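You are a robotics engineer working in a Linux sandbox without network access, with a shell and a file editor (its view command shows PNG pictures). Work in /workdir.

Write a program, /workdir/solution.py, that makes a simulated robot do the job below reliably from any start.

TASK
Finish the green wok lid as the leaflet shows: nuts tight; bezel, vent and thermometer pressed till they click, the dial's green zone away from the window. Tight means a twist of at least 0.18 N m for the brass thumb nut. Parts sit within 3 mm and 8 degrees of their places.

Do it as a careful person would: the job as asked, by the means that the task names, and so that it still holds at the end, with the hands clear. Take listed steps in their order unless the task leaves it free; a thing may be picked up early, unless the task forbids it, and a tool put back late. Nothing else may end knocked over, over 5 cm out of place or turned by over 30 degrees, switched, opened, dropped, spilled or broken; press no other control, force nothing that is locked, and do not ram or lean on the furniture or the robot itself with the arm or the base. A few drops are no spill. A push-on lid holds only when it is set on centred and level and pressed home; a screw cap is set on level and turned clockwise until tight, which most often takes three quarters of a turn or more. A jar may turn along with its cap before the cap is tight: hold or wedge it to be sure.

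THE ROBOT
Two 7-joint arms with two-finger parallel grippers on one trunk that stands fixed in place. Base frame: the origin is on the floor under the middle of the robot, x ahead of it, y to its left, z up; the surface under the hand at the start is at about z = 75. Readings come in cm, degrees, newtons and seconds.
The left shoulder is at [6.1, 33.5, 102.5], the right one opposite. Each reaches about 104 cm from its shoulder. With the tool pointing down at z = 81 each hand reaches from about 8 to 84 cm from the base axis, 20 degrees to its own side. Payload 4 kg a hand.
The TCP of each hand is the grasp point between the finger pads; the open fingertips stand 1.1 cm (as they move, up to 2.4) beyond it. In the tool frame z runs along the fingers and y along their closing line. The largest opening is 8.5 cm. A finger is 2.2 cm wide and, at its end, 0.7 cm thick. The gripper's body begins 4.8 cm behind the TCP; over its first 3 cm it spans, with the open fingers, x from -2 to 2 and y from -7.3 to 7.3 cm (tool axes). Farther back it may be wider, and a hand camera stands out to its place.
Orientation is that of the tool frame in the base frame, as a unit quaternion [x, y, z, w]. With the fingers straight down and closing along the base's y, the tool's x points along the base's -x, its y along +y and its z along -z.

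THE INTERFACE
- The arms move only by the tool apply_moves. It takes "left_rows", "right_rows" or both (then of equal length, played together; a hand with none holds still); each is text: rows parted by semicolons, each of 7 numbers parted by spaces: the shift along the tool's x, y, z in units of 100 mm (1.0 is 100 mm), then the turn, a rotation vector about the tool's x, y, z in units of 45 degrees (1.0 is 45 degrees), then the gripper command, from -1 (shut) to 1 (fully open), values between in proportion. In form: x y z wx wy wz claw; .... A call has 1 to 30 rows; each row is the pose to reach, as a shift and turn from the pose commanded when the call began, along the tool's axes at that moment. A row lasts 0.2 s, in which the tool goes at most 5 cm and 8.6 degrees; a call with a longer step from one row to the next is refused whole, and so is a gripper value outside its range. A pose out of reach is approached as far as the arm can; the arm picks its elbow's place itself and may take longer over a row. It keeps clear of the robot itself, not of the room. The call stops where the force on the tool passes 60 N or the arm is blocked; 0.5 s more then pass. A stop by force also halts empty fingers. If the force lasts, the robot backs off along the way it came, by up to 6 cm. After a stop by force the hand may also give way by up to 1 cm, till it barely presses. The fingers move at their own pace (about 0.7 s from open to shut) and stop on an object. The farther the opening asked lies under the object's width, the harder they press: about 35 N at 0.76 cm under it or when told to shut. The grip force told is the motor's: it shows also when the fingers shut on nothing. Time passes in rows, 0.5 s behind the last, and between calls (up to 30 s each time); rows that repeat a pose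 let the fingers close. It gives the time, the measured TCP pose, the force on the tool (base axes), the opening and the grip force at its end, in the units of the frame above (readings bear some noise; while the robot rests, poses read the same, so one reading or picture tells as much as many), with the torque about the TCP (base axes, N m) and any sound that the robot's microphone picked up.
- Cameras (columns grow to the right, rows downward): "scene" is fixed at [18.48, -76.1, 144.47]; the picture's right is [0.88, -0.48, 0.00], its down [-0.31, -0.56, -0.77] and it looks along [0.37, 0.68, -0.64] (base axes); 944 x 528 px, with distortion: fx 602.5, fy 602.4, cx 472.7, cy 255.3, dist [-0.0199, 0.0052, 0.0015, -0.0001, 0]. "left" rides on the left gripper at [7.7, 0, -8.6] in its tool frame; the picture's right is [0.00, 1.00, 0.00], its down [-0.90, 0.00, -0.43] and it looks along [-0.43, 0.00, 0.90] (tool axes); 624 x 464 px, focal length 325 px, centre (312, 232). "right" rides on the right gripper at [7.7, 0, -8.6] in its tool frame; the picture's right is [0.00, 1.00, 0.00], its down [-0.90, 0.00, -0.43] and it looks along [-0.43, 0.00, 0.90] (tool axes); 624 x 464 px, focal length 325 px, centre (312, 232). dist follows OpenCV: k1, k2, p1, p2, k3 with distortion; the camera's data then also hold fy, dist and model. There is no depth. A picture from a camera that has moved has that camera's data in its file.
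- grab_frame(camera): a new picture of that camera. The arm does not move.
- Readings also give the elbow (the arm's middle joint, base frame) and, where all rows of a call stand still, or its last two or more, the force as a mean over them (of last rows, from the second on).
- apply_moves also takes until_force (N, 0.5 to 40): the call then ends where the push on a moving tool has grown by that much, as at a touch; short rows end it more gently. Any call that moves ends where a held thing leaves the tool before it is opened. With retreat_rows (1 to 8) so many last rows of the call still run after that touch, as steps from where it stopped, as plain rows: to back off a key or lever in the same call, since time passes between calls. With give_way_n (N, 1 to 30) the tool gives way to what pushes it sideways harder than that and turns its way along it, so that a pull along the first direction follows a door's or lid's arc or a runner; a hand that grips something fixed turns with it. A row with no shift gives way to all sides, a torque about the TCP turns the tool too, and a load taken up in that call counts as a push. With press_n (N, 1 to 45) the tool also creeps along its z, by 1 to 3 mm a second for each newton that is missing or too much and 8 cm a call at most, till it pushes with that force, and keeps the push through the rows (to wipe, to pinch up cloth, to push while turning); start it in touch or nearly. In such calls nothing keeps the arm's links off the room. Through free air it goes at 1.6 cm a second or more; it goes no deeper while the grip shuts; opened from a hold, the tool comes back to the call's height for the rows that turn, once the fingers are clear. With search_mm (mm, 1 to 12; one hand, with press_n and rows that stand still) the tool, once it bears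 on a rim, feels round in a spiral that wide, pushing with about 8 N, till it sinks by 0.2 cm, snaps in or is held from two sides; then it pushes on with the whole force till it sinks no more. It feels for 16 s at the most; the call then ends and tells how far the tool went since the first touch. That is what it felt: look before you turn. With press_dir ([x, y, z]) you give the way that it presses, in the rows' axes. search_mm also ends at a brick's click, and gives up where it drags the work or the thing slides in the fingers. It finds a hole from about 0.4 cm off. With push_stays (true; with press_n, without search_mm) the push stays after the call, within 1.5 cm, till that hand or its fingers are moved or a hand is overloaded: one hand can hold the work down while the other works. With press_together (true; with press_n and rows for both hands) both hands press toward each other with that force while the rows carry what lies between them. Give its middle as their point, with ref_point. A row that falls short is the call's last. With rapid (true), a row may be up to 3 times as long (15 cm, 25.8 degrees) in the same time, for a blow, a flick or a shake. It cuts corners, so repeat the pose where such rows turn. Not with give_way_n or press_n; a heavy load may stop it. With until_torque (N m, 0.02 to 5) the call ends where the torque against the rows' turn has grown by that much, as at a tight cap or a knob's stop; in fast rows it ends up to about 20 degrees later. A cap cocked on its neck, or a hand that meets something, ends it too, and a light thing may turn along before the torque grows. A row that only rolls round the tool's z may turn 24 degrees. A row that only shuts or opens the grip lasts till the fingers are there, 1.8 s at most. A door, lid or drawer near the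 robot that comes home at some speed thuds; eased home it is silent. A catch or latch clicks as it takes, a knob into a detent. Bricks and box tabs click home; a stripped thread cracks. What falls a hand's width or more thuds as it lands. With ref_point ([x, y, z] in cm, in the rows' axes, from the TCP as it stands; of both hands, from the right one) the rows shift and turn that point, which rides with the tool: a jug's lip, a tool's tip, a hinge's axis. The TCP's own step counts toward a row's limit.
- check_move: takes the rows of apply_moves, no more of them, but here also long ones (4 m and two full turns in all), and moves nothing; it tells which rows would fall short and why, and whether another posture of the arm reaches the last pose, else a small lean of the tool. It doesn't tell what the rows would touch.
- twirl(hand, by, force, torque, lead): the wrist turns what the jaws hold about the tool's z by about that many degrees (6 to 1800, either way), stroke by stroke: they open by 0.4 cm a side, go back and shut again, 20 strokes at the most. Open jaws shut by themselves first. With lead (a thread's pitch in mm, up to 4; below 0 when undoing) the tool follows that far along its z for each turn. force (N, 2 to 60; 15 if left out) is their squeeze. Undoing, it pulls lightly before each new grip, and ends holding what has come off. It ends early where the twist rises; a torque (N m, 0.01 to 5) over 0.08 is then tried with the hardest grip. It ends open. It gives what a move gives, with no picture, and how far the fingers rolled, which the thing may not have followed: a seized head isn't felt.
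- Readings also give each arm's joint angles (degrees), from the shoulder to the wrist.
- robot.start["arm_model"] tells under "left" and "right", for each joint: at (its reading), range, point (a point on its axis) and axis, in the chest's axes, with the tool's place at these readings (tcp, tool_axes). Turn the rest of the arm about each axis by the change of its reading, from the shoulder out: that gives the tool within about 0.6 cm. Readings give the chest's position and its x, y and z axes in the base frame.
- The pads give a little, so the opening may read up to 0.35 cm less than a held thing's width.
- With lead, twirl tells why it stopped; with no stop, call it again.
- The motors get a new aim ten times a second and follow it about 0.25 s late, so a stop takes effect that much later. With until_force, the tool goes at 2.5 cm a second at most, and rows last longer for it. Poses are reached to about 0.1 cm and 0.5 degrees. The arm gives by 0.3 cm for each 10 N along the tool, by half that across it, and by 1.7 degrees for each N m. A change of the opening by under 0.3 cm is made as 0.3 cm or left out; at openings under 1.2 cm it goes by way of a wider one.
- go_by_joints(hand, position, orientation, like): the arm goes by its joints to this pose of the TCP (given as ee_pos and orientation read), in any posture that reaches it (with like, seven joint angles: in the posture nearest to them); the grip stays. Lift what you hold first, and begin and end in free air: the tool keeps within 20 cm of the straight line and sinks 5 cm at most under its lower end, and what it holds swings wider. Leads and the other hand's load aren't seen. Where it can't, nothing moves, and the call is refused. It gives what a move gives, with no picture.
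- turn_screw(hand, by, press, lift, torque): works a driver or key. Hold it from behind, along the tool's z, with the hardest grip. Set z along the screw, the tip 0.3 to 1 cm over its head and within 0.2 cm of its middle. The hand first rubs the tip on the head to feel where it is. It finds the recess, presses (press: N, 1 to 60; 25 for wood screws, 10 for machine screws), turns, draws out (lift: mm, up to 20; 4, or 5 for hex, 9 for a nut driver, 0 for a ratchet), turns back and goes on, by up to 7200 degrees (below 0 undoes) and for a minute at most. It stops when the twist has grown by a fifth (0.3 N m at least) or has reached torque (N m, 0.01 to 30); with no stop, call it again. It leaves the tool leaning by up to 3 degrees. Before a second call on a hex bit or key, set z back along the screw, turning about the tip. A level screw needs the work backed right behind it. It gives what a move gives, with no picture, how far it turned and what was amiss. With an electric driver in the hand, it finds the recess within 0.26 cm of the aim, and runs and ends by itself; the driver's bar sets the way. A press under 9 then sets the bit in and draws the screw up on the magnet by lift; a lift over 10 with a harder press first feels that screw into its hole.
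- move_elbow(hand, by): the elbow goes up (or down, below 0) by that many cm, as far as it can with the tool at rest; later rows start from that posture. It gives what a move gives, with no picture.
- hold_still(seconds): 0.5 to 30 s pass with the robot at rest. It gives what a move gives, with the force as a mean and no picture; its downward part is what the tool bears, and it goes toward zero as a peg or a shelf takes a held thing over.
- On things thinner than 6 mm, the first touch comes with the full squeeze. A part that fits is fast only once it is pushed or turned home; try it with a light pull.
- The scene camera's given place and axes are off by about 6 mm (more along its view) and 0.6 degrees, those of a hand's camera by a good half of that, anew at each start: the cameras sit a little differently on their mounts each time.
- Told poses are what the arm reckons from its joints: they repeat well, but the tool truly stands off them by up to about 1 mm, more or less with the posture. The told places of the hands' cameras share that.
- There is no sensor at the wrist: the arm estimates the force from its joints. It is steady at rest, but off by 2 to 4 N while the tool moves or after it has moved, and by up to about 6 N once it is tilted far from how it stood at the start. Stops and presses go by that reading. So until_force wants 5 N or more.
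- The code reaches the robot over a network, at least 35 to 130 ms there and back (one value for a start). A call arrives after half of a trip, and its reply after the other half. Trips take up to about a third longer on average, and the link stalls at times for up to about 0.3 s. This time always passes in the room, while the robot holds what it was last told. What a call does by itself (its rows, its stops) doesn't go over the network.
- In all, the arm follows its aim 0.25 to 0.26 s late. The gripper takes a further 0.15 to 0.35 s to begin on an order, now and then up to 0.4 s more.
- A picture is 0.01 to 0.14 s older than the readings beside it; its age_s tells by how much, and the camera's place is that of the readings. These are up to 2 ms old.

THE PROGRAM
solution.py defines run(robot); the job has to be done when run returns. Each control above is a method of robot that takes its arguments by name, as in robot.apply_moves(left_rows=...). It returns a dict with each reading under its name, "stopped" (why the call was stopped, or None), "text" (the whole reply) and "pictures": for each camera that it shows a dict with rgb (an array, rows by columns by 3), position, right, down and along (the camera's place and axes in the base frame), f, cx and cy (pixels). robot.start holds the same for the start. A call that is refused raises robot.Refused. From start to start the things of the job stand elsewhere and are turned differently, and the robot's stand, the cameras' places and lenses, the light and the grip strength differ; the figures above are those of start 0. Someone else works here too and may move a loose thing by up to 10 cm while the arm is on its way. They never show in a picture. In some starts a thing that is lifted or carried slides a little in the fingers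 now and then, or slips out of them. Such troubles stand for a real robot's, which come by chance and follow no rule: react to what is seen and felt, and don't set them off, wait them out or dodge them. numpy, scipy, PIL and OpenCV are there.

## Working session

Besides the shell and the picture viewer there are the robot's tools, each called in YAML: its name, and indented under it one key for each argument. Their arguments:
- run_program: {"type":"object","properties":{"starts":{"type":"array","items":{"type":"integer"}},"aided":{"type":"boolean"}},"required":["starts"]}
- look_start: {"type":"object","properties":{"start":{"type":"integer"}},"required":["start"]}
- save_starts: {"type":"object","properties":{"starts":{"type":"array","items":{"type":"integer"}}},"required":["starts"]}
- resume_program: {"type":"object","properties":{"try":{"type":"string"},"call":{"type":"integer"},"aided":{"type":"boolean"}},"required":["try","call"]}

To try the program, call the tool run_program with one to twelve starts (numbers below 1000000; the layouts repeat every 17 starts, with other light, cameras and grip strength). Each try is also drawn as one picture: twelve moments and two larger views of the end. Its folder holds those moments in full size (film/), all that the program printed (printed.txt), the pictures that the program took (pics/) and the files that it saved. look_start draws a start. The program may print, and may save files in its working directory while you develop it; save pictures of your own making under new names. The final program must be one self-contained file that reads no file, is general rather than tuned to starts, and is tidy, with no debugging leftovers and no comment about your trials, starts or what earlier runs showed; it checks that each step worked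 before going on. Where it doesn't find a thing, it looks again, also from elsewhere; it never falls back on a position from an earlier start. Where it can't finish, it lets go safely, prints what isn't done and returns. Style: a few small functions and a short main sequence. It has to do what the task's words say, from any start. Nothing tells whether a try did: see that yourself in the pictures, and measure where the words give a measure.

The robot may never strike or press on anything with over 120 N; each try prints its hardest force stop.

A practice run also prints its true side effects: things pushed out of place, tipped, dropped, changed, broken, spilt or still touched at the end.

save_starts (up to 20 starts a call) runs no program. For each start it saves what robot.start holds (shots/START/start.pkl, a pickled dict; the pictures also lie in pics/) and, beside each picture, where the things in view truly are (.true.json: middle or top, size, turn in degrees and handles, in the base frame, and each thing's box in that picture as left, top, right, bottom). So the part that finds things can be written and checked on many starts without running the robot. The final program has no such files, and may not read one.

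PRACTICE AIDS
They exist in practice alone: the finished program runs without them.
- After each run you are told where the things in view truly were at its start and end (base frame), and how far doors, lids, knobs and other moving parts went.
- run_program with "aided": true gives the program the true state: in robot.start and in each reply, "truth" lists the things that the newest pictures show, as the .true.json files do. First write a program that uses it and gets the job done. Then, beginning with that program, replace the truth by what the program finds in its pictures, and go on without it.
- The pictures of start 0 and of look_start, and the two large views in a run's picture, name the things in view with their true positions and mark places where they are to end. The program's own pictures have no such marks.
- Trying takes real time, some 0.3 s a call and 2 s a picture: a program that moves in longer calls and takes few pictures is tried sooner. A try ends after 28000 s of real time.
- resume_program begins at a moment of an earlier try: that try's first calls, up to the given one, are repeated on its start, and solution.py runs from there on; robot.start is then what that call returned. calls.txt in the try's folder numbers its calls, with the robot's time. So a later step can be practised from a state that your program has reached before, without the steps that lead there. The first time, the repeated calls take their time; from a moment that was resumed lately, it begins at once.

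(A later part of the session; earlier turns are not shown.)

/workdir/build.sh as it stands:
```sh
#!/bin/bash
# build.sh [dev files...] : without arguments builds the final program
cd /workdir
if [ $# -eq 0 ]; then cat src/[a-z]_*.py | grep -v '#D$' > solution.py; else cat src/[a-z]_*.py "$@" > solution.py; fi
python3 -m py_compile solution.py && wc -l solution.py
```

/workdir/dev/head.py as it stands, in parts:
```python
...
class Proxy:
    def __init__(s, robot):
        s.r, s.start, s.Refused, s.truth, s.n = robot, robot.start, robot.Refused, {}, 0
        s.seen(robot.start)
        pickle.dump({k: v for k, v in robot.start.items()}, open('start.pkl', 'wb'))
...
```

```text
    pickle.dump(dict(call=self.robot.n, side=self.side, tool=v.tool, mount=v.mount, opening=v.opening, f=v.focal, c=v.centre, load=self.load and (self.load.name, self.load.held), truth=getattr(self.robot, 'last', None)), VIEWS); VIEWS.flush()
    ~~~~~~~~~~~^^^^^^^^^^^^^^^^^^^^^^^^^^^^^^^^^^^^^^^^^^^^^^^^^^^^^^^^^^^^^^^^^^^^^^^^^^^^^^^^^^^^^^^^^^^^^^^^^^^^^^^^^^^^^^^^^^^^^^^^^^^^^^^^^^^^^^^^^^^^^^^^^^^^^^^^^^^^^^^^^^^^^^^^^^^^^^^^^^^^^^^^^^^^^^^^^^^^^^^^^^^^^^^^^^^^
AttributeError: Can't get local object 'Proxy.__getattr__.<locals>.f'

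start 109: the program crashed; ended at 19 s after 4 calls; force stops 0; side effects: none; picture: runs/023_start109/film.png
truly, at the start (base frame, cm): green wok lid middle [49.2, 0.8, 80.5], turned 92.0 degrees; orange window seal middle [58.1, 33.3, 77.0], turned -90.0 degrees; window pane middle [65.2, 33.1, 77.0], turned -96.0 degrees; heat shield middle [75.3, -21.5, 76.3], turned -91.0 degrees; beech lid bar middle [68.1, -19.6, 75.8], turned -93.0 degrees; white heat washer middle [54.9, -23.9, 75.4], turned -50.0 degrees; black lid post middle [58.6, -34.4, 76.4], turned 71.0 degrees; white heat washer middle [82.6, -26.4, 75.4], turned 77.0 degrees; black lid post middle [76.0, 3.0, 76.4], turned -25.0 degrees; window bezel middle [77.7, 29.7, 76.2], turned 145.0 degrees; black vent grommet middle [61.8, 41.1, 75.7], turned 67.0 degrees; red steam valve middle [77.2, 19.8, 76.0], turned 32.0 degrees; lid thermometer middle [68.7, 8.7, 76.8], turned -66.0 degrees; brass thumb nut middle [62.9, -23.4, 75.7], turned 74.0 degrees; brass thumb nut middle [66.5, -1.9, 75.7], turned 78.0 degrees
truly, at the end (base frame, cm): green wok lid middle [49.2, 0.8, 80.5], turned 92.0 degrees; orange window seal middle [58.1, 33.3, 77.0], turned -90.0 degrees; window pane middle [65.2, 33.1, 77.0], turned -96.0 degrees; heat shield middle [75.3, -21.5, 76.3], turned -91.0 degrees; beech lid bar middle [68.1, -19.6, 75.8], turned -93.0 degrees; white heat washer middle [54.9, -23.9, 75.4], turned -50.0 degrees; black lid post middle [58.6, -34.4, 76.4], turned 71.0 degrees; white heat washer middle [82.6, -26.4, 75.4], turned 77.0 degrees; black lid post middle [76.0, 3.0, 76.4], turned -25.0 degrees; window bezel middle [77.7, 29.7, 76.2], turned 145.0 degrees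; black vent grommet middle [61.8, 41.1, 75.7], turned 67.0 degrees; red steam valve middle [77.2, 19.8, 76.0], turned 32.0 degrees; lid thermometer middle [68.7, 8.7, 76.8], turned -66.0 degrees; brass thumb nut middle [62.9, -23.4, 75.7], turned 74.0 degrees; brass thumb nut middle [66.5, -1.9, 75.7], turned 78.0 degrees; eye nut middle [56.3, 54.4, 77.0], turned -90.0 degrees
Traceback (most recent call last):
  File "solution.py", line 1740, in run
    _run(Proxy(robot))
    ~~~~^^^^^^^^^^^^^^
  File "solution.py", line 1697, in run
    if not mount(bench, step):
           ~~~~~^^^^^^^^^^^^^
  File "solution.py", line 1665, in mount
    if move(bench, step):
       ~~~~^^^^^^^^^^^^^
  File "solution.py", line 1648, in take_stock
    bench.survey()
    ~~~~~~~~~~~~^^
  File "solution.py", line 1199, in survey
    views, last_seen, angles = self.tour(), [], range(0, 360, 10)
                               ~~~~~~~~~^^
  File "solution.py", line 1194, in tour
    views.append(arm.look())
                 ~~~~~~~~^^
  File "solution.py", line 1735, in look
    pickle.dump(dict(call=self.robot.n, side=self.side, tool=v.tool, mount=v.mount, opening=v.opening, f=v.focal, c=v.centre, load=self.load and (self.load.name, self.load.held), truth=getattr(self.robot, 'last', None)), VIEWS); VIEWS.flush()
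    ~~~~~~~~~~~^^^^^^^^^^^^^^^^^^^^^^^^^^^^^^^^^^^^^^^^^^^^^^^^^^^^^^^^^^^^^^^^^^^^^^^^^^^^^^^^^^^^^^^^^^^^^^^^^^^^^^^^^^^^^^^^^^^^^^^^^^^^^^^^^^^^^^^^^^^^^^^^^^^^^^^^^^^^^^^^^^^^^^^^^^^^^^^^^^^^^^^^^^^^^^^^^^^^^^^^^^^^^^^^^^^^
AttributeError: Can't get local object 'Proxy.__getattr__.<locals>.f'

start 110: the program crashed; ended at 19 s after 4 calls; force stops 0; side effects: none; picture: runs/023_start110/film.png
truly, at the start (base frame, cm): green wok lid middle [60.3, -11.0, 80.5], turned -90.0 degrees; orange window seal middle [53.8, 18.1, 77.0], turned -96.0 degrees; window pane middle [60.9, 17.9, 77.0], turned -85.0 degrees; heat shield middle [70.8, -36.5, 76.3], turned -90.0 degrees; beech lid bar middle [59.2, -50.5, 75.8], turned 16.0 degrees; white heat washer middle [58.8, -37.6, 75.4], turned -40.0 degrees; black lid post middle [65.0, -36.3, 76.4], turned 94.0 degrees; white heat washer middle [75.6, -30.0, 75.4], turned 166.0 degrees; black lid post middle [36.5, -37.1, 76.4], turned 157.0 degrees; window bezel middle [65.7, 30.1, 75.6], turned -94.0 degrees; black vent grommet middle [66.8, 17.9, 76.5], turned 108.0 degrees; red steam valve middle [52.8, 5.7, 76.0], turned -26.0 degrees; lid thermometer middle [85.0, 15.3, 76.8], turned -128.0 degrees; brass thumb nut middle [37.8, -14.2, 75.7], turned 40.0 degrees; brass thumb nut middle [46.4, -40.4, 75.7], turned -45.0 degrees; eye nut middle [51.3, 39.4, 77.0], turned -90.0 degrees
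truly, at the end (base frame, cm): green wok lid middle [60.3, -11.0, 80.5], turned -90.0 degrees; orange window seal middle [53.8, 18.1, 77.0], turned -96.0 degrees; window pane middle [60.9, 17.9, 77.0], turned -85.0 degrees; heat shield middle [70.8, -36.5, 76.3], turned -90.0 degrees; beech lid bar middle [59.2, -50.5, 75.8], turned 16.0 degrees; white heat washer middle [58.8, -37.6, 75.4], turned -40.0 degrees; black lid post middle [65.0, -36.3, 76.4], turned 94.0 degrees; white heat washer middle [75.6, -30.0, 75.4], turned 166.0 degrees; black lid post middle [36.5, -37.1, 76.4], turned 157.0 degrees; window bezel middle [65.7, 30.1, 75.6], turned -94.0 degrees; black vent grommet middle [66.8, 17.9, 76.5], turned 108.0 degrees; red steam valve middle [52.8, 5.7, 76.0], turned -26.0 degrees; lid thermometer middle [85.0, 15.3, 76.8], turned -128.0 degrees; brass thumb nut middle [37.8, -14.2, 75.7], turned 40.0 degrees; brass thumb nut middle [46.4, -40.4, 75.7], turned -45.0 degrees; eye nut middle [51.3, 39.4, 77.0], turned -90.0 degrees
Traceback (most recent call last):
  File "solution.py", line 1740, in run
    _run(Proxy(robot))
    ~~~~^^^^^^^^^^^^^^
  File "solution.py", line 1697, in run
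    if not mount(bench, step):
           ~~~~~^^^^^^^^^^^^^
  File "solution.py", line 1665, in mount
    if move(bench, step):
       ~~~~^^^^^^^^^^^^^
  File "solution.py", line 1648, in take_stock
    bench.survey()
    ~~~~~~~~~~~~^^
  File "solution.py", line 1199, in survey
    views, last_seen, angles = self.tour(), [], range(0, 360, 10)
                               ~~~~~~~~~^^
  File "solution.py", line 1194, in tour
    views.append(arm.look())
                 ~~~~~~~~^^
  File "solution.py", line 1735, in look
    pickle.dump(dict(call=self.robot.n, side=self.side, tool=v.tool, mount=v.mount, opening=v.opening, f=v.focal, c=v.centre, load=self.load and (self.load.name, self.load.held), truth=getattr(self.robot, 'last', None)), VIEWS); VIEWS.flush()
    ~~~~~~~~~~~^^^^^^^^^^^^^^^^^^^^^^^^^^^^^^^^^^^^^^^^^^^^^^^^^^^^^^^^^^^^^^^^^^^^^^^^^^^^^^^^^^^^^^^^^^^^^^^^^^^^^^^^^^^^^^^^^^^^^^^^^^^^^^^^^^^^^^^^^^^^^^^^^^^^^^^^^^^^^^^^^^^^^^^^^^^^^^^^^^^^^^^^^^^^^^^^^^^^^^^^^^^^^^^^^^^^
AttributeError: Can't get local object 'Proxy.__getattr__.<locals>.f'

start 111: the program crashed; ended at 19 s after 4 calls; force stops 0; side effects: none; picture: runs/023_start111/film.png
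truly, at the start (base frame, cm): green wok lid middle [62.3, -6.3, 80.5], turned -94.0 degrees; orange window seal middle [53.1, 23.3, 77.0], turned -90.0 degrees; window pane middle [60.9, 23.3, 77.0], turned -90.0 degrees; heat shield middle [70.8, -31.5, 76.3], turned -90.0 degrees; beech lid bar middle [63.8, -30.5, 75.8], turned -107.0 degrees; white heat washer middle [54.4, -42.1, 75.4], turned 39.0 degrees; black lid post middle [41.5, -1.8, 76.4], turned -133.0 degrees; white heat washer middle [52.8, -26.4, 75.4], turned -10.0 degrees; black lid post middle [36.6, -13.1, 76.4], turned 112.0 degrees; window bezel middle [74.3, 22.8, 76.1], turned -69.0 degrees; black vent grommet middle [45.5, 12.3, 75.7], turned -155.0 degrees; red steam valve middle [55.6, 29.7, 76.0], turned 134.0 degrees; lid thermometer middle [74.0, 13.7, 76.8], turned -57.0 degrees; brass thumb nut middle [47.2, -28.2, 75.7], turned 57.0 degrees; brass thumb nut middle [59.3, -43.9, 75.7], turned -72.0 degrees; eye nut middle [51.3, 44.4, 77.0], turned -90.0 degrees
truly, at the end (base frame, cm): green wok lid middle [62.3, -6.3, 80.5], turned -94.0 degrees; orange window seal middle [53.1, 23.3, 77.0], turned -90.0 degrees; window pane middle [60.9, 23.3, 77.0], turned -90.0 degrees; heat shield middle [70.8, -31.5, 76.3], turned -90.0 degrees; beech lid bar middle [63.8, -30.5, 75.8], turned -107.0 degrees; white heat washer middle [54.4, -42.1, 75.4], turned 39.0 degrees; black lid post middle [41.5, -1.8, 76.4], turned -133.0 degrees; white heat washer middle [52.8, -26.4, 75.4], turned -10.0 degrees; black lid post middle [36.6, -13.1, 76.4], turned 112.0 degrees; window bezel middle [74.3, 22.8, 76.1], turned -69.0 degrees; black vent grommet middle [45.5, 12.3, 75.7], turned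 -155.0 degrees; red steam valve middle [55.6, 29.7, 76.0], turned 134.0 degrees; lid thermometer middle [74.0, 13.7, 76.8], turned -57.0 degrees; brass thumb nut middle [47.2, -28.2, 75.7], turned 57.0 degrees; brass thumb nut middle [59.3, -43.9, 75.7], turned -72.0 degrees; eye nut middle [51.3, 44.4, 77.0], turned -90.0 degrees
Traceback (most recent call last):
  File "solution.py", line 1740, in run
    _run(Proxy(robot))
    ~~~~^^^^^^^^^^^^^^
  File "solution.py", line 1697, in run
    if not mount(bench, step):
           ~~~~~^^^^^^^^^^^^^
  File "solution.py", line 1665, in mount
    if move(bench, step):
       ~~~~^^^^^^^^^^^^^
  File "solution.py", line 1648, in take_stock
    bench.survey()
    ~~~~~~~~~~~~^^
  File "solution.py", line 1199, in survey
    views, last_seen, angles = self.tour(), [], range(0, 360, 10)
                               ~~~~~~~~~^^
  File "solution.py", line 1194, in tour
    views.append(arm.look())
                 ~~~~~~~~^^
  File "solution.py", line 1735, in look
    pickle.dump(dict(call=self.robot.n, side=self.side, tool=v.tool, mount=v.mount, opening=v.opening, f=v.focal, c=v.centre, load=self.load and (self.load.name, self.load.held), truth=getattr(self.robot, 'last', None)), VIEWS); VIEWS.flush()
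    ~~~~~~~~~~~^^^^^^^^^^^^^^^^^^^^^^^^^^^^^^^^^^^^^^^^^^^^^^^^^^^^^^^^^^^^^^^^^^^^^^^^^^^^^^^^^^^^^^^^^^^^^^^^^^^^^^^^^^^^^^^^^^^^^^^^^^^^^^^^^^^^^^^^^^^^^^^^^^^^^^^^^^^^^^^^^^^^^^^^^^^^^^^^^^^^^^^^^^^^^^^^^^^^^^^^^^^^^^^^^^^^
AttributeError: Can't get local object 'Proxy.__getattr__.<locals>.f'

start 112: the program crashed; ended at 20 s after 4 calls; force stops 0; side effects: none; picture: runs/023_start112/film.png
truly, at the start (base frame, cm): green wok lid middle [60.8, -12.0, 80.5], turned 180.0 degrees; orange window seal middle [53.4, 17.8, 77.0], turned -81.0 degrees; window pane middle [61.6, 17.9, 77.0], turned -100.0 degrees; heat shield middle [70.8, -36.5, 76.3], turned -90.0 degrees; beech lid bar middle [60.5, -45.0, 75.8], turned 113.0 degrees; white heat washer middle [45.9, -34.2, 75.4], turned -69.0 degrees; black lid post middle [41.9, -40.7, 76.4], turned -42.0 degrees; white heat washer middle [31.0, -26.5, 75.4], turned -2.0 degrees; black lid post middle [53.6, -30.8, 76.4], turned -72.0 degrees; window bezel middle [72.3, 10.5, 76.3], turned 66.0 degrees; black vent grommet middle [42.9, 1.7, 75.7], turned -157.0 degrees; red steam valve middle [46.0, 19.4, 76.0], turned 107.0 degrees; lid thermometer middle [80.2, 24.7, 76.8], turned -128.0 degrees; brass thumb nut middle [41.8, -23.9, 75.7], turned -163.0 degrees; brass thumb nut middle [40.8, -47.5, 75.7], turned -73.0 degrees; eye nut middle [51.3, 39.4, 77.0], turned -90.0 degrees
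truly, at the end (base frame, cm): green wok lid middle [60.8, -12.0, 80.5], turned 180.0 degrees; orange window seal middle [53.4, 17.8, 77.0], turned -81.0 degrees; window pane middle [61.6, 17.9, 77.0], turned -100.0 degrees; heat shield middle [70.8, -36.5, 76.3], turned -90.0 degrees; beech lid bar middle [60.5, -45.0, 75.8], turned 113.0 degrees; white heat washer middle [45.9, -34.2, 75.4], turned -69.0 degrees; black lid post middle [41.9, -40.7, 76.4], turned -42.0 degrees; white heat washer middle [31.0, -26.5, 75.4], turned -2.0 degrees; black lid post middle [53.6, -30.8, 76.4], turned -72.0 degrees; black vent grommet middle [42.9, 1.7, 75.7], turned -157.0 degrees; red steam valve middle [46.0, 19.4, 76.0], turned 107.0 degrees; brass thumb nut middle [41.8, -23.9, 75.7], turned -163.0 degrees; brass thumb nut middle [40.8, -47.5, 75.7], turned -73.0 degrees; eye nut middle [51.3, 39.4, 77.0], turned -90.0 degrees; eye nut middle [51.3, 46.2, 77.0], turned -90.0 degrees; green grip end middle [58.3, 39.4, 76.5], turned -90.0 degrees
Traceback (most recent call last):
  File "solution.py", line 1740, in run
    _run(Proxy(robot))
    ~~~~^^^^^^^^^^^^^^
  File "solution.py", line 1697, in run
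    if not mount(bench, step):
           ~~~~~^^^^^^^^^^^^^
  File "solution.py", line 1665, in mount
    if move(bench, step):
       ~~~~^^^^^^^^^^^^^
  File "solution.py", line 1648, in take_stock
    bench.survey()
    ~~~~~~~~~~~~^^
  File "solution.py", line 1199, in survey
    views, last_seen, angles = self.tour(), [], range(0, 360, 10)
                               ~~~~~~~~~^^
  File "solution.py", line 1194, in tour
    views.append(arm.look())
                 ~~~~~~~~^^
  File "solution.py", line 1735, in look
    pickle.dump(dict(call=self.robot.n, side=self.side, tool=v.tool, mount=v.mount, opening=v.opening, f=v.focal, c=v.centre, load=self.load and (self.load.name, self.load.held), truth=getattr(self.robot, 'last', None)), VIEWS); VIEWS.flush()
    ~~~~~~~~~~~^^^^^^^^^^^^^^^^^^^^^^^^^^^^^^^^^^^^^^^^^^^^^^^^^^^^^^^^^^^^^^^^^^^^^^^^^^^^^^^^^^^^^^^^^^^^^^^^^^^^^^^^^^^^^^^^^^^^^^^^^^^^^^^^^^^^^^^^^^^^^^^^^^^^^^^^^^^^^^^^^^^^^^^^^^^^^^^^^^^^^^^^^^^^^^^^^^^^^^^^^^^^^^^^^^^^
AttributeError: Can't get local object 'Proxy.__getattr__.<locals>.f'

start 113: the program crashed; ended at 19 s after 4 calls; force stops 0; side effects: none; picture: runs/023_start113/film.png
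truly, at the start (base frame, cm): green wok lid middle [62.5, -7.5, 80.5], turned -89.0 degrees; orange window seal middle [53.1, 23.3, 77.0], turned -90.0 degrees; window pane middle [60.9, 23.3, 77.0], turned -90.0 degrees; heat shield middle [70.8, -31.5, 76.3], turned -90.0 degrees; beech lid bar middle [61.8, -43.0, 75.8], turned 54.0 degrees; white heat washer middle [48.4, -34.4, 75.4], turned -97.0 degrees; black lid post middle [58.7, -26.1, 76.4], turned -44.0 degrees; white heat washer middle [30.4, -22.6, 75.4], turned 35.0 degrees; black lid post middle [58.3, -32.6, 76.4], turned 112.0 degrees; window bezel middle [81.3, 17.5, 75.6], turned -11.0 degrees; black vent grommet middle [80.7, 29.8, 75.7], turned 92.0 degrees; red steam valve middle [52.7, 11.5, 76.0], turned -70.0 degrees; lid thermometer middle [40.4, 14.7, 76.8], turned -69.0 degrees; brass thumb nut middle [37.2, -6.5, 75.7], turned 32.0 degrees; brass thumb nut middle [39.2, -14.7, 75.7], turned 44.0 degrees
truly, at the end (base frame, cm): green wok lid middle [62.5, -7.5, 80.5], turned -89.0 degrees; orange window seal middle [53.1, 23.3, 77.0], turned -90.0 degrees; window pane middle [60.9, 23.3, 77.0], turned -90.0 degrees; heat shield middle [70.8, -31.5, 76.3], turned -90.0 degrees; beech lid bar middle [61.8, -43.0, 75.8], turned 54.0 degrees; white heat washer middle [48.4, -34.4, 75.4], turned -97.0 degrees; black lid post middle [58.7, -26.1, 76.4], turned -44.0 degrees; white heat washer middle [30.4, -22.6, 75.4], turned 35.0 degrees; black lid post middle [58.3, -32.6, 76.4], turned 112.0 degrees; window bezel middle [81.3, 17.5, 75.6], turned -11.0 degrees; black vent grommet middle [80.7, 29.8, 75.7], turned 92.0 degrees; red steam valve middle [52.7, 11.5, 76.0], turned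 -70.0 degrees; lid thermometer middle [40.4, 14.7, 76.8], turned -69.0 degrees; brass thumb nut middle [37.2, -6.5, 75.7], turned 32.0 degrees; brass thumb nut middle [39.2, -14.7, 75.7], turned 44.0 degrees; eye nut middle [51.3, 44.4, 77.0], turned -90.0 degrees
Traceback (most recent call last):
  File "solution.py", line 1740, in run
    _run(Proxy(robot))
    ~~~~^^^^^^^^^^^^^^
  File "solution.py", line 1697, in run
    if not mount(bench, step):
           ~~~~~^^^^^^^^^^^^^
  File "solution.py", line 1665, in mount
    if move(bench, step):
       ~~~~^^^^^^^^^^^^^
  File "solution.py", line 1648, in take_stock
    bench.survey()
    ~~~~~~~~~~~~^^
  File "solution.py", line 1199, in survey
    views, last_seen, angles = self.tour(), [], range(0, 360, 10)
                               ~~~~~~~~~^^
  File "solution.py", line 1194, in tour
    views.append(arm.look())
                 ~~~~~~~~^^
  File "solution.py", line 1735, in look
    pickle.dump(dict(call=self.robot.n, side=self.side, tool=v.tool, mount=v.mount, opening=v.opening, f=v.focal, c=v.centre, load=self.load and (self.load.name, self.load.held), truth=getattr(self.robot, 'last', None)), VIEWS); VIEWS.flush()
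    ~~~~~~~~~~~^^^^^^^^^^^^^^^^^^^^^^^^^^^^^^^^^^^^^^^^^^^^^^^^^^^^^^^^^^^^^^^^^^^^^^^^^^^^^^^^^^^^^^^^^^^^^^^^^^^^^^^^^^^^^^^^^^^^^^^^^^^^^^^^^^^^^^^^^^^^^^^^^^^^^^^^^^^^^^^^^^^^^^^^^^^^^^^^^^^^^^^^^^^^^^^^^^^^^^^^^^^^^^^^^^^^
AttributeError: Can't get local object 'Proxy.__getattr__.<locals>.f'
```

```bash
cd /workdir; sed -i 's/        s.seen(robot.start)$/        s.last = None; s.seen(robot.start)/' dev/head.py; grep -n "s.last" dev/head.py; ./build.sh dev/head.py
```

```text
12:        s.last = None; s.seen(robot.start)
15:        if r.get('truth'): s.last = r['truth']
1740 solution.py
```

run_program:
  starts: [114,115,116,117,118,119,120,121,122,123,124,125]

```text
start 114: the program ran to its end; ended at 945 s after 284 calls; force stops 0; side effects: none; picture: runs/024_start114/film.png
truly, at the start (base frame, cm): green wok lid middle [64.2, 5.0, 80.5], turned -2.0 degrees; orange window seal middle [58.1, 33.3, 77.0], turned -90.0 degrees; window pane middle [65.8, 33.4, 77.0], turned -85.0 degrees; heat shield middle [75.8, -21.5, 76.3], turned -90.0 degrees; beech lid bar middle [65.5, -18.0, 75.8], turned -99.0 degrees; white heat washer middle [57.1, -25.8, 75.4], turned -80.0 degrees; black lid post middle [53.6, -37.5, 76.4], turned 125.0 degrees; white heat washer middle [86.4, -18.1, 75.4], turned 159.0 degrees; black lid post middle [51.3, -31.6, 76.4], turned -86.0 degrees; window bezel middle [52.6, 43.4, 75.6], turned 17.0 degrees; black vent grommet middle [50.2, 28.6, 75.7], turned 104.0 degrees; red steam valve middle [68.1, 42.2, 76.0], turned 98.0 degrees; lid thermometer middle [62.2, 26.2, 77.6], turned 144.0 degrees; brass thumb nut middle [57.6, -14.8, 75.7], turned 165.0 degrees; brass thumb nut middle [73.5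, -34.4, 75.7], turned -170.0 degrees
truly, at the end (base frame, cm): green wok lid middle [63.2, 4.8, 80.5], turned -2.0 degrees; window pane middle [63.1, -0.7, 80.2], turned -116.0 degrees; heat shield middle [63.2, 4.9, 80.4], turned 178.0 degrees; beech lid bar middle [63.3, 4.8, 84.2], turned 178.0 degrees; black lid post middle [58.0, 5.0, 82.0], turned -180.0 degrees; black lid post middle [68.4, 4.7, 82.0], turned -116.0 degrees; window bezel middle [63.0, -0.8, 80.2], turned -32.0 degrees; black vent grommet middle [59.4, 10.8, 79.7], turned 93.0 degrees; red steam valve middle [59.4, 10.8, 80.6], turned 66.0 degrees; lid thermometer middle [67.0, 10.3, 78.9], turned -2.0 degrees; brass thumb nut middle [68.4, 4.6, 85.6], turned 149.0 degrees; brass thumb nut middle [58.0, 5.0, 85.6], turned -160.0 degrees; eye nut middle [56.3, 54.4, 77.0], turned -90.0 degrees; eye nut middle [56.3, 61.2, 77.0], turned -90.0 degrees; eye nut middle [56.3, 68.0, 77.0], turned -90.0 degrees; green grip end middle [63.3, 54.4, 76.5], turned -90.0 degrees
The lid is finished.

start 115: the program ran to its end; ended at 1418 s after 434 calls; force stops 0; side effects: none; picture: runs/024_start115/film.png
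truly, at the start (base frame, cm): green wok lid middle [60.3, -6.0, 80.5], turned -90.0 degrees; orange window seal middle [53.1, 23.3, 77.0], turned -90.0 degrees; window pane middle [60.9, 23.3, 77.0], turned -90.0 degrees; heat shield middle [70.8, -31.5, 76.3], turned -90.0 degrees; beech lid bar middle [62.0, -34.9, 75.8], turned -107.0 degrees; white heat washer middle [52.2, -33.3, 75.4], turned -151.0 degrees; black lid post middle [38.8, -4.1, 76.4], turned -93.0 degrees; white heat washer middle [76.7, -24.1, 75.4], turned 136.0 degrees; black lid post middle [54.1, -45.6, 76.4], turned 175.0 degrees; window bezel middle [46.9, 14.7, 76.1], turned -103.0 degrees; black vent grommet middle [58.7, 10.5, 76.1], turned 174.0 degrees; red steam valve middle [58.4, 17.8, 76.8], turned -136.0 degrees; lid thermometer middle [38.2, 14.6, 76.8], turned -64.0 degrees; brass thumb nut middle [41.7, -23.5, 75.7], turned 179.0 degrees; brass thumb nut middle [55.1, -26.5, 75.7], turned -124.0 degrees; eye nut middle [51.3, 44.4, 77.0], turned -90.0 degrees
truly, at the end (base frame, cm): green wok lid middle [60.4, -6.1, 80.5], turned -91.0 degrees; window pane middle [54.8, -6.1, 80.2], turned -122.0 degrees; beech lid bar middle [60.4, -6.1, 84.2], turned -90.0 degrees; black lid post middle [60.5, -0.9, 82.0], turned -108.0 degrees; window bezel middle [54.8, -6.1, 80.2], turned -125.0 degrees; black vent grommet middle [66.2, -2.2, 79.7], turned -103.0 degrees; red steam valve middle [66.2, -2.2, 80.6], turned -147.0 degrees; lid thermometer middle [65.9, -9.8, 78.9], turned -90.0 degrees; brass thumb nut middle [60.4, -0.9, 85.6], turned -131.0 degrees; eye nut middle [51.3, 58.0, 77.0], turned -90.0 degrees; black grip end middle [58.3, 51.2, 76.5], turned -90.0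 degrees; beech grip end middle [58.3, 58.0, 76.5], turned -90.0 degrees; green grip end middle [58.3, 44.4, 76.5], turned -90.0 degrees; beech long grip middle [65.8, 51.2, 78.1], turned -90.0 degrees; black long grip middle [65.8, 58.0, 78.1], turned -90.0 degrees; green long grip middle [65.8, 44.4, 78.1], turned -90.0 degrees
grommet: the left arm did not get through: it fell short
grommet: the left arm did not get through: it fell short
grommet: something is in the way of the grommet
grommet: something is in the way of the grommet
grommet: the left arm did not get through: it fell short
The lid is finished.

start 116: the program ran to its end; ended at 952 s after 296 calls; force stops 0; side effects: none; picture: runs/024_start116/film.png
truly, at the start (base frame, cm): green wok lid middle [65.3, -6.0, 80.5], turned -90.0 degrees; orange window seal middle [58.1, 23.3, 77.0], turned -90.0 degrees; window pane middle [65.9, 23.3, 77.0], turned -90.0 degrees; heat shield middle [75.8, -31.5, 76.3], turned -90.0 degrees; beech lid bar middle [64.9, -36.0, 75.8], turned -78.0 degrees; white heat washer middle [52.2, -27.8, 75.4], turned 70.0 degrees; black lid post middle [57.4, -28.2, 76.4], turned -88.0 degrees; white heat washer middle [44.6, -41.7, 75.4], turned 112.0 degrees; black lid post middle [46.9, -12.7, 76.4], turned 74.0 degrees; window bezel middle [73.6, 27.6, 76.3], turned -165.0 degrees; black vent grommet middle [70.6, 12.5, 76.5], turned -92.0 degrees; red steam valve middle [48.2, 2.1, 76.0], turned -54.0 degrees; lid thermometer middle [47.0, 28.9, 76.8], turned -122.0 degrees; brass thumb nut middle [85.1, -38.6, 75.7], turned 75.0 degrees; brass thumb nut middle [54.3, -36.4, 75.7], turned 166.0 degrees; eye nut middle [56.3, 44.4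, 77.0], turned -90.0 degrees
truly, at the end (base frame, cm): green wok lid middle [65.2, -5.9, 80.5], turned -90.0 degrees; black lid post middle [65.3, -0.7, 82.0], turned 75.0 degrees; window bezel middle [59.6, -5.9, 80.2], turned 153.0 degrees; black vent grommet middle [71.0, -1.9, 79.7], turned -27.0 degrees; lid thermometer middle [70.8, -9.5, 78.9], turned -90.0 degrees; beech long grip middle [70.8, 51.2, 78.1], turned -90.0 degrees; green long grip middle [70.8, 44.4, 78.1], turned -90.0 degrees
The lid is finished.

start 117: the program ran to its end; ended at 915 s after 280 calls; force stops 0; side effects: none; picture: runs/024_start117/film.png
truly, at the start (base frame, cm): green wok lid middle [62.6, -3.0, 80.5], turned -87.0 degrees; orange window seal middle [53.1, 28.3, 77.0], turned -90.0 degrees; window pane middle [60.7, 27.7, 77.0], turned -95.0 degrees; heat shield middle [70.8, -26.5, 76.3], turned -90.0 degrees; beech lid bar middle [60.2, -30.6, 75.8], turned -87.0 degrees; white heat washer middle [80.4, -34.8, 75.4], turned -153.0 degrees; black lid post middle [54.4, -25.1, 76.4], turned -88.0 degrees; white heat washer middle [37.6, -18.5, 75.4], turned 109.0 degrees; black lid post middle [45.3, -24.2, 76.4], turned 117.0 degrees; window bezel middle [36.6, 30.4, 75.6], turned -152.0 degrees; black vent grommet middle [39.8, -8.7, 75.7], turned -162.0 degrees; red steam valve middle [40.9, 8.0, 76.0], turned -49.0 degrees; lid thermometer middle [40.4, 17.6, 76.8], turned 160.0 degrees; brass thumb nut middle [63.0, -42.8, 75.7], turned 66.0 degrees; brass thumb nut middle [31.8, -18.2, 75.7], turned 101.0 degrees
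truly, at the end (base frame, cm): green wok lid middle [62.5, -3.1, 80.5], turned -87.0 degrees; window pane middle [56.9, -3.5, 80.2], turned -122.0 degrees; heat shield middle [62.4, -3.0, 80.4], turned -87.0 degrees; beech lid bar middle [62.6, -3.0, 84.2], turned -87.0 degrees; black lid post middle [62.2, 2.1, 82.0], turned -67.0 degrees; black lid post middle [62.8, -8.2, 82.0], turned 133.0 degrees; window bezel middle [56.9, -3.4, 80.2], turned 178.0 degrees; black vent grommet middle [68.0, 1.2, 79.6], turned -138.0 degrees; red steam valve middle [68.0, 1.2, 80.6], turned -45.0 degrees; lid thermometer middle [68.3, -6.4, 78.9], turned -86.0 degrees; brass thumb nut middle [62.2, 2.1, 85.6], turned 111.0 degrees; eye nut middle [51.3, 56.2, 77.0], turned -90.0 degrees; eye nut middle [51.3, 49.4, 77.0], turned -90.0 degrees; eye nut middle [51.3, 63.0, 77.0], turned -90.0 degrees; green grip end middle [58.3, 49.4, 76.5], turned -90.0 degrees
The lid is finished.

start 118: the program ran to its end; ended at 1090 s after 332 calls; force stops 0; side effects: none; picture: runs/024_start118/film.png
truly, at the start (base frame, cm): green wok lid middle [60.6, -1.3, 80.5], turned -95.0 degrees; orange window seal middle [53.1, 28.3, 77.0], turned -90.0 degrees; window pane middle [60.6, 28.9, 77.0], turned -94.0 degrees; heat shield middle [70.8, -26.5, 76.3], turned -90.0 degrees; beech lid bar middle [62.1, -26.5, 75.8], turned -81.0 degrees; white heat washer middle [37.1, -25.5, 75.4], turned -112.0 degrees; black lid post middle [49.8, -37.6, 76.4], turned 127.0 degrees; white heat washer middle [53.0, -25.0, 75.4], turned -142.0 degrees; black lid post middle [61.9, -40.9, 76.4], turned -89.0 degrees; window bezel middle [40.8, 31.1, 75.6], turned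 15.0 degrees; black vent grommet middle [58.3, 19.0, 76.5], turned 142.0 degrees; red steam valve middle [60.5, 37.1, 76.0], turned -180.0 degrees; lid thermometer middle [83.6, 18.7, 76.8], turned -114.0 degrees; brass thumb nut middle [75.9, -22.1, 75.7], turned -131.0 degrees; brass thumb nut middle [40.3, -2.8, 75.7], turned 119.0 degrees
truly, at the end (base frame, cm): green wok lid middle [60.7, -1.0, 80.5], turned -94.0 degrees; window pane middle [55.2, -0.6, 80.2], turned -129.0 degrees; heat shield middle [60.7, -1.0, 80.4], turned -94.0 degrees; beech lid bar middle [60.7, -0.9, 84.2], turned -94.0 degrees; black lid post middle [61.1, 4.2, 82.0], turned 163.0 degrees; black lid post middle [60.3, -6.1, 82.0], turned -53.0 degrees; window bezel middle [55.2, -0.6, 80.2], turned -8.0 degrees; black vent grommet middle [66.8, 2.5, 79.7], turned 139.0 degrees; red steam valve middle [66.8, 2.5, 80.6], turned -45.0 degrees; lid thermometer middle [66.1, -5.0, 78.9], turned -94.0 degrees; brass thumb nut middle [60.4, -6.2, 85.6], turned -96.0 degrees; brass thumb nut middle [61.1, 4.2, 85.6], turned 107.0 degrees; green long grip middle [65.8, 49.4, 78.1], turned -90.0 degrees
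valve: the valve is not where it was
The lid is finished.

start 119: the program ran to its end; ended at 1053 s after 333 calls; force stops 0; side effects: none; picture: runs/024_start119/film.png
truly, at the start (base frame, cm): green wok lid middle [67.8, -6.0, 80.5], turned -88.0 degrees; orange window seal middle [57.8, 23.8, 77.0], turned -87.0 degrees; window pane middle [65.9, 23.3, 77.0], turned -90.0 degrees; heat shield middle [75.8, -31.5, 76.3], turned -90.0 degrees; beech lid bar middle [62.8, -36.2, 75.8], turned 125.0 degrees; white heat washer middle [52.8, -27.4, 75.4], turned 1.0 degrees; black lid post middle [42.7, -25.4, 76.4], turned 10.0 degrees; white heat washer middle [49.8, -3.5, 75.4], turned -142.0 degrees; black lid post middle [47.7, -43.6, 76.4], turned 78.0 degrees; window bezel middle [63.9, 33.4, 75.6], turned 136.0 degrees; black vent grommet middle [86.7, 28.8, 75.7], turned 127.0 degrees; red steam valve middle [60.6, 7.8, 76.0], turned 119.0 degrees; lid thermometer middle [45.1, 8.2, 76.8], turned -43.0 degrees; brass thumb nut middle [53.6, -39.9, 75.7], turned 85.0 degrees; brass thumb nut middle [70.3, -24.7, 75.7], turned 132.0 degrees; eye nut middle [56.3, 44.4, 77.0], turned -90.0 degrees
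truly, at the end (base frame, cm): green wok lid middle [66.7, -6.1, 80.5], turned -88.0 degrees; window pane middle [61.3, -6.4, 80.2], turned -119.0 degrees; window bezel middle [61.1, -6.3, 80.2], turned 98.0 degrees; eye nut middle [56.3, 51.2, 77.0], turned -90.0 degrees; eye nut middle [56.3, 58.0, 77.0], turned -90.0 degrees; eye nut middle [56.3, 44.4, 77.0], turned -90.0 degrees; black grip end middle [63.3, 51.2, 76.5], turned -90.0 degrees; beech grip end middle [63.3, 58.0, 76.5], turned -90.0 degrees; green grip end middle [63.3, 44.4, 76.5], turned -90.0 degrees; beech long grip middle [70.8, 51.2, 78.1], turned -90.0 degrees; black long grip middle [70.8, 58.0, 78.1], turned -90.0 degrees; green long grip middle [70.8, 44.4, 78.1], turned -90.0 degrees
bar: the bar is not where it was
The lid is finished.

start 120: the program ran to its end; ended at 919 s after 275 calls; force stops 0; side effects: none; picture: runs/024_start120/film.png
truly, at the start (base frame, cm): green wok lid middle [60.4, -10.0, 80.5], turned -89.0 degrees; orange window seal middle [53.4, 17.9, 77.0], turned -91.0 degrees; window pane middle [60.2, 18.4, 77.0], turned -96.0 degrees; heat shield middle [70.8, -36.5, 76.3], turned -90.0 degrees; beech lid bar middle [61.7, -33.9, 75.8], turned -81.0 degrees; white heat washer middle [86.3, -39.9, 75.4], turned 138.0 degrees; black lid post middle [46.1, -42.8, 76.4], turned -68.0 degrees; white heat washer middle [41.4, -24.1, 75.4], turned 15.0 degrees; black lid post middle [55.1, -42.7, 76.4], turned -56.0 degrees; window bezel middle [85.2, 13.5, 75.6], turned -19.0 degrees; black vent grommet middle [51.8, 11.4, 76.5], turned -84.0 degrees; red steam valve middle [66.9, 14.8, 76.8], turned 87.0 degrees; lid thermometer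 middle [41.9, 24.3, 76.8], turned -144.0 degrees; brass thumb nut middle [51.1, -31.0, 75.7], turned 172.0 degrees; brass thumb nut middle [71.9, -47.9, 75.7], turned 104.0 degrees; eye nut middle [51.3, 39.4, 77.0], turned -90.0 degrees
truly, at the end (base frame, cm): green wok lid middle [60.5, -9.9, 80.5], turned -89.0 degrees; window pane middle [54.9, -10.0, 80.2], turned -111.0 degrees; heat shield middle [60.6, -9.9, 80.4], turned -89.0 degrees; beech lid bar middle [60.5, -9.8, 84.2], turned -90.0 degrees; white heat washer middle [60.5, -4.7, 79.9], turned 36.0 degrees; black lid post middle [60.5, -4.7, 82.0], turned -14.0 degrees; window bezel middle [54.9, -9.9, 80.2], turned -67.0 degrees; black vent grommet middle [66.2, -5.8, 79.6], turned -102.0 degrees; red steam valve middle [66.2, -5.8, 80.6], turned 100.0 degrees; lid thermometer middle [66.1, -13.4, 78.9], turned -90.0 degrees; brass thumb nut middle [60.6, -15.1, 85.6], turned 147.0 degrees; brass thumb nut middle [60.4, -4.7, 85.6], turned 110.0 degrees; eye nut middle [51.3, 53.0, 77.0], turned -90.0 degrees; eye nut middle [51.3, 46.2, 77.0], turned -90.0 degrees; beech grip end middle [58.3, 53.0, 76.5], turned -90.0 degrees; eye nut middle [51.3, 39.4, 77.0], turned -90.0 degrees
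The lid is finished.

start 121: the program ran to its end; ended at 998 s after 307 calls; force stops 0; side effects: none; picture: runs/024_start121/film.png
truly, at the start (base frame, cm): green wok lid middle [67.2, 2.7, 80.5], turned -85.0 degrees; orange window seal middle [58.1, 33.3, 77.0], turned -90.0 degrees; window pane middle [65.8, 33.6, 77.0], turned -94.0 degrees; heat shield middle [75.8, -21.5, 76.3], turned -90.0 degrees; beech lid bar middle [64.7, -17.3, 75.8], turned -1.0 degrees; white heat washer middle [61.7, -31.0, 75.4], turned -173.0 degrees; black lid post middle [51.9, -34.5, 76.4], turned 35.0 degrees; white heat washer middle [74.8, -36.9, 75.4], turned 40.0 degrees; black lid post middle [59.4, -37.7, 76.4], turned -51.0 degrees; window bezel middle [77.2, 23.9, 76.2], turned 93.0 degrees; black vent grommet middle [47.4, 1.3, 75.7], turned -5.0 degrees; red steam valve middle [59.8, 42.6, 76.0], turned 88.0 degrees; lid thermometer middle [62.4, 26.9, 77.6], turned -167.0 degrees; brass thumb nut middle [81.7, -29.3, 75.7], turned 92.0 degrees; brass thumb nut middle [42.6, -23.8, 75.7], turned 68.0 degrees; eye nut middle [56.3, 54.4, 77.0], turned -90.0 degrees
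truly, at the end (base frame, cm): green wok lid middle [67.0, 2.9, 80.5], turned -86.0 degrees; window pane middle [61.6, 2.5, 80.2], turned -121.0 degrees; heat shield middle [67.1, 2.9, 80.4], turned -86.0 degrees; beech lid bar middle [67.0, 2.9, 84.2], turned 94.0 degrees; black lid post middle [67.5, -2.3, 82.0], turned 51.0 degrees; black lid post middle [66.6, 8.1, 82.0], turned 14.0 degrees; window bezel middle [61.5, 2.5, 80.2], turned 67.0 degrees; black vent grommet middle [72.5, 7.4, 79.7], turned 10.0 degrees; red steam valve middle [72.5, 7.4, 80.6], turned 52.0 degrees; lid thermometer middle [72.9, -0.2, 78.9], turned -86.0 degrees; brass thumb nut middle [66.6, 8.1, 85.6], turned 115.0 degrees; brass thumb nut middle [67.4, -2.2, 85.6], turned 50.0 degrees; eye nut middle [56.3, 54.4, 77.0], turned -90.0 degrees; green grip end middle [63.3, 54.4, 76.5], turned -90.0 degrees; black grip end middle [63.3, 61.2, 76.5], turned -90.0 degrees; green long grip middle [70.8, 54.4, 78.1], turned -90.0 degrees
The lid is finished.

start 122: the program ran to its end; ended at 1024 s after 318 calls; force stops 0; side effects: none; picture: runs/024_start122/film.png
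truly, at the start (base frame, cm): green wok lid middle [69.6, -7.7, 80.5], turned -89.0 degrees; orange window seal middle [63.1, 23.3, 77.0], turned -90.0 degrees; window pane middle [70.9, 23.3, 77.0], turned -90.0 degrees; heat shield middle [80.8, -31.5, 76.3], turned -90.0 degrees; beech lid bar middle [75.2, -35.0, 75.8], turned -83.0 degrees; white heat washer middle [50.5, -2.1, 75.4], turned -153.0 degrees; black lid post middle [49.5, -17.5, 76.4], turned -24.0 degrees; white heat washer middle [62.4, -36.6, 75.4], turned -2.0 degrees; black lid post middle [48.6, -25.4, 76.4], turned -51.0 degrees; window bezel middle [61.4, 31.6, 75.6], turned -110.0 degrees; black vent grommet middle [79.3, 31.1, 75.7], turned 37.0 degrees; red steam valve middle [72.8, 15.9, 76.8], turned -76.0 degrees; lid thermometer middle [43.3, 3.4, 76.8], turned -150.0 degrees; brass thumb nut middle [63.4, -49.4, 75.7], turned 170.0 degrees; brass thumb nut middle [69.1, -29.5, 75.7], turned 28.0 degrees
truly, at the end (base frame, cm): green wok lid middle [67.0, -8.0, 80.5], turned -96.0 degrees; window pane middle [61.6, -7.4, 80.2], turned -147.0 degrees; heat shield middle [67.0, -8.0, 80.4], turned -96.0 degrees; beech lid bar middle [67.0, -8.0, 84.2], turned -97.0 degrees; black lid post middle [67.6, -2.8, 82.0], turned -14.0 degrees; black lid post middle [66.5, -13.2, 82.0], turned -47.0 degrees; window bezel middle [61.5, -7.4, 80.2], turned -134.0 degrees; black vent grommet middle [73.2, -4.6, 79.7], turned 9.0 degrees; red steam valve middle [73.2, -4.6, 80.6], turned -93.0 degrees; lid thermometer middle [72.2, -12.2, 78.9], turned -96.0 degrees; brass thumb nut middle [67.6, -2.8, 85.6], turned 161.0 degrees; brass thumb nut middle [66.5, -13.2, 85.6], turned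 6.0 degrees; eye nut middle [61.3, 51.2, 77.0], turned -90.0 degrees; eye nut middle [61.3, 58.0, 77.0], turned -90.0 degrees; eye nut middle [61.3, 44.4, 77.0], turned -90.0 degrees; black grip end middle [68.3, 51.2, 76.5], turned -90.0 degrees
The lid is finished.

start 123: the program ran to its end; ended at 1016 s after 302 calls; force stops 0; side effects: none; picture: runs/024_start123/film.png
truly, at the start (base frame, cm): green wok lid middle [66.2, 1.5, 80.5], turned -84.0 degrees; orange window seal middle [58.8, 28.6, 77.0], turned -92.0 degrees; window pane middle [66.1, 28.4, 77.0], turned -96.0 degrees; heat shield middle [75.8, -26.5, 76.3], turned -90.0 degrees; beech lid bar middle [73.2, -39.1, 75.8], turned 156.0 degrees; white heat washer middle [67.5, -17.2, 75.4], turned 138.0 degrees; black lid post middle [43.5, -5.8, 76.4], turned -14.0 degrees; white heat washer middle [51.4, -20.8, 75.4], turned -126.0 degrees; black lid post middle [60.2, -22.2, 76.4], turned 50.0 degrees; window bezel middle [76.4, 24.7, 76.4], turned -94.0 degrees; black vent grommet middle [65.7, 36.4, 75.7], turned 120.0 degrees; red steam valve middle [58.0, 34.0, 76.0], turned -85.0 degrees; lid thermometer middle [83.1, 33.0, 76.8], turned -65.0 degrees; brass thumb nut middle [51.1, -41.4, 75.7], turned 142.0 degrees; brass thumb nut middle [54.0, -34.6, 75.7], turned 37.0 degrees; eye nut middle [56.3, 49.4, 77.0], turned -90.0 degrees
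truly, at the end (base frame, cm): green wok lid middle [66.9, 1.9, 80.5], turned -84.0 degrees; window pane middle [61.4, 1.4, 80.2], turned -120.0 degrees; heat shield middle [66.8, 1.9, 80.4], turned -84.0 degrees; beech lid bar middle [66.9, 1.9, 84.2], turned -85.0 degrees; window bezel middle [61.3, 1.4, 80.2], turned -114.0 degrees; black vent grommet middle [72.3, 6.5, 79.7], turned 94.0 degrees; red steam valve middle [72.3, 6.5, 80.6], turned -109.0 degrees; lid thermometer middle [72.8, -1.1, 78.9], turned -85.0 degrees; brass thumb nut middle [66.4, 7.1, 85.6], turned 175.0 degrees; beech long grip middle [70.8, 56.2, 78.1], turned -90.0 degrees; green long grip middle [70.8, 49.4, 78.1], turned -90.0 degrees; black long grip middle [70.8, 63.0, 78.1], turned -90.0 degrees
The lid is finished.

start 124: the program ran to its end; ended at 1314 s after 431 calls; force stops 0; side effects: none; picture: runs/024_start124/film.png
truly, at the start (base frame, cm): green wok lid middle [65.9, 7.3, 80.5], turned -92.0 degrees; orange window seal middle [58.1, 38.3, 77.0], turned -90.0 degrees; window pane middle [65.9, 38.3, 77.0], turned -90.0 degrees; heat shield middle [75.8, -16.5, 76.3], turned -90.0 degrees; beech lid bar middle [64.8, -17.9, 75.8], turned -90.0 degrees; white heat washer middle [49.7, -15.8, 75.4], turned 165.0 degrees; black lid post middle [48.0, 16.5, 76.4], turned -155.0 degrees; white heat washer middle [54.9, -20.0, 75.4], turned 71.0 degrees; black lid post middle [47.0, -4.6, 76.4], turned -10.0 degrees; window bezel middle [88.8, 40.2, 75.6], turned 168.0 degrees; black vent grommet middle [46.9, 24.1, 75.7], turned -114.0 degrees; red steam valve middle [51.0, 41.7, 76.0], turned -82.0 degrees; lid thermometer middle [75.3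, 33.4, 77.6], turned 177.0 degrees; brass thumb nut middle [38.6, -25.2, 75.7], turned -132.0 degrees; brass thumb nut middle [62.8, -32.1, 75.7], turned -178.0 degrees
truly, at the end (base frame, cm): green wok lid middle [65.8, 7.6, 80.5], turned -94.0 degrees; window pane middle [60.2, 8.0, 80.2], turned -125.0 degrees; heat shield middle [65.8, 7.7, 80.4], turned -94.0 degrees; beech lid bar middle [65.8, 7.7, 84.2], turned -94.0 degrees; black lid post middle [66.1, 12.8, 82.0], turned -162.0 degrees; black lid post middle [65.4, 2.4, 82.0], turned -4.0 degrees; window bezel middle [60.2, 8.0, 80.2], turned 173.0 degrees; black vent grommet middle [71.9, 11.2, 79.7], turned -82.0 degrees; red steam valve middle [71.9, 11.2, 80.6], turned -106.0 degrees; lid thermometer middle [71.1, 3.6, 78.9], turned -95.0 degrees; brass thumb nut middle [66.2, 12.8, 85.6], turned -142.0 degrees; brass thumb nut middle [65.4, 2.4, 85.6], turned 62.0 degrees; eye nut middle [56.3, 59.4, 77.0], turned -90.0 degrees; eye nut middle [56.3, 66.2, 77.0], turned -90.0 degrees; green grip end middle [63.3, 59.4, 76.5], turned -90.0 degrees; eye nut middle [56.3, 73.0, 77.0], turned -90.0 degrees
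nut: the nut has left the fingers
nut: the left arm did not get through: it fell short
nut: the left arm did not get through: it fell short
The lid is finished.

start 125: the program ran to its end; ended at 1057 s after 344 calls; force stops 0; side effects: none; picture: runs/024_start125/film.png
truly, at the start (base frame, cm): green wok lid middle [50.7, 1.8, 80.5], turned -174.0 degrees; orange window seal middle [58.1, 33.3, 77.0], turned -90.0 degrees; window pane middle [66.3, 32.7, 77.0], turned -89.0 degrees; heat shield middle [75.8, -21.5, 76.3], turned -90.0 degrees; beech lid bar middle [78.0, -34.3, 75.8], turned 167.0 degrees; white heat washer middle [53.0, -23.0, 75.4], turned -7.0 degrees; black lid post middle [76.9, 14.0, 76.4], turned -155.0 degrees; white heat washer middle [84.4, -24.5, 75.4], turned -151.0 degrees; black lid post middle [75.8, -11.1, 76.4], turned 153.0 degrees; window bezel middle [75.1, 30.3, 76.4], turned 1.0 degrees; black vent grommet middle [64.8, 43.4, 75.7], turned -125.0 degrees; red steam valve middle [77.5, 3.8, 76.0], turned -55.0 degrees; lid thermometer middle [74.6, 42.3, 76.8], turned -13.0 degrees; brass thumb nut middle [68.1, -19.8, 75.7], turned -71.0 degrees; brass thumb nut middle [60.1, -19.6, 75.7], turned -34.0 degrees; eye nut middle [56.3, 54.4, 77.0], turned -90.0 degrees
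truly, at the end (base frame, cm): green wok lid middle [50.6, 2.1, 80.5], turned -174.0 degrees; window pane middle [50.1, 7.6, 80.2], turned -124.0 degrees; heat shield middle [50.7, 2.0, 80.4], turned 6.0 degrees; beech lid bar middle [50.7, 2.1, 84.2], turned -174.0 degrees; black lid post middle [45.5, 1.6, 82.0], turned 169.0 degrees; white heat washer middle [45.4, 1.6, 79.9], turned -85.0 degrees; black lid post middle [55.8, 2.6, 82.0], turned 169.0 degrees; window bezel middle [50.1, 7.6, 80.2], turned -24.0 degrees; black vent grommet middle [55.2, -3.3, 79.7], turned -163.0 degrees; red steam valve middle [55.2, -3.3, 80.6], turned -90.0 degrees; lid thermometer middle [47.6, -3.9, 78.9], turned -174.0 degrees; brass thumb nut middle [55.8, 2.6, 85.6], turned -71.0 degrees; brass thumb nut middle [45.5, 1.5, 85.6], turned -38.0 degrees; eye nut middle [56.3, 54.4, 77.0], turned -90.0 degrees; eye nut middle [56.3, 61.2, 77.0], turned -90.0 degrees; eye nut middle [56.3, 68.0, 77.0], turned -90.0 degrees
shield: the fingers did not get the shield
post: the post is not where it was
The lid is finished.
```

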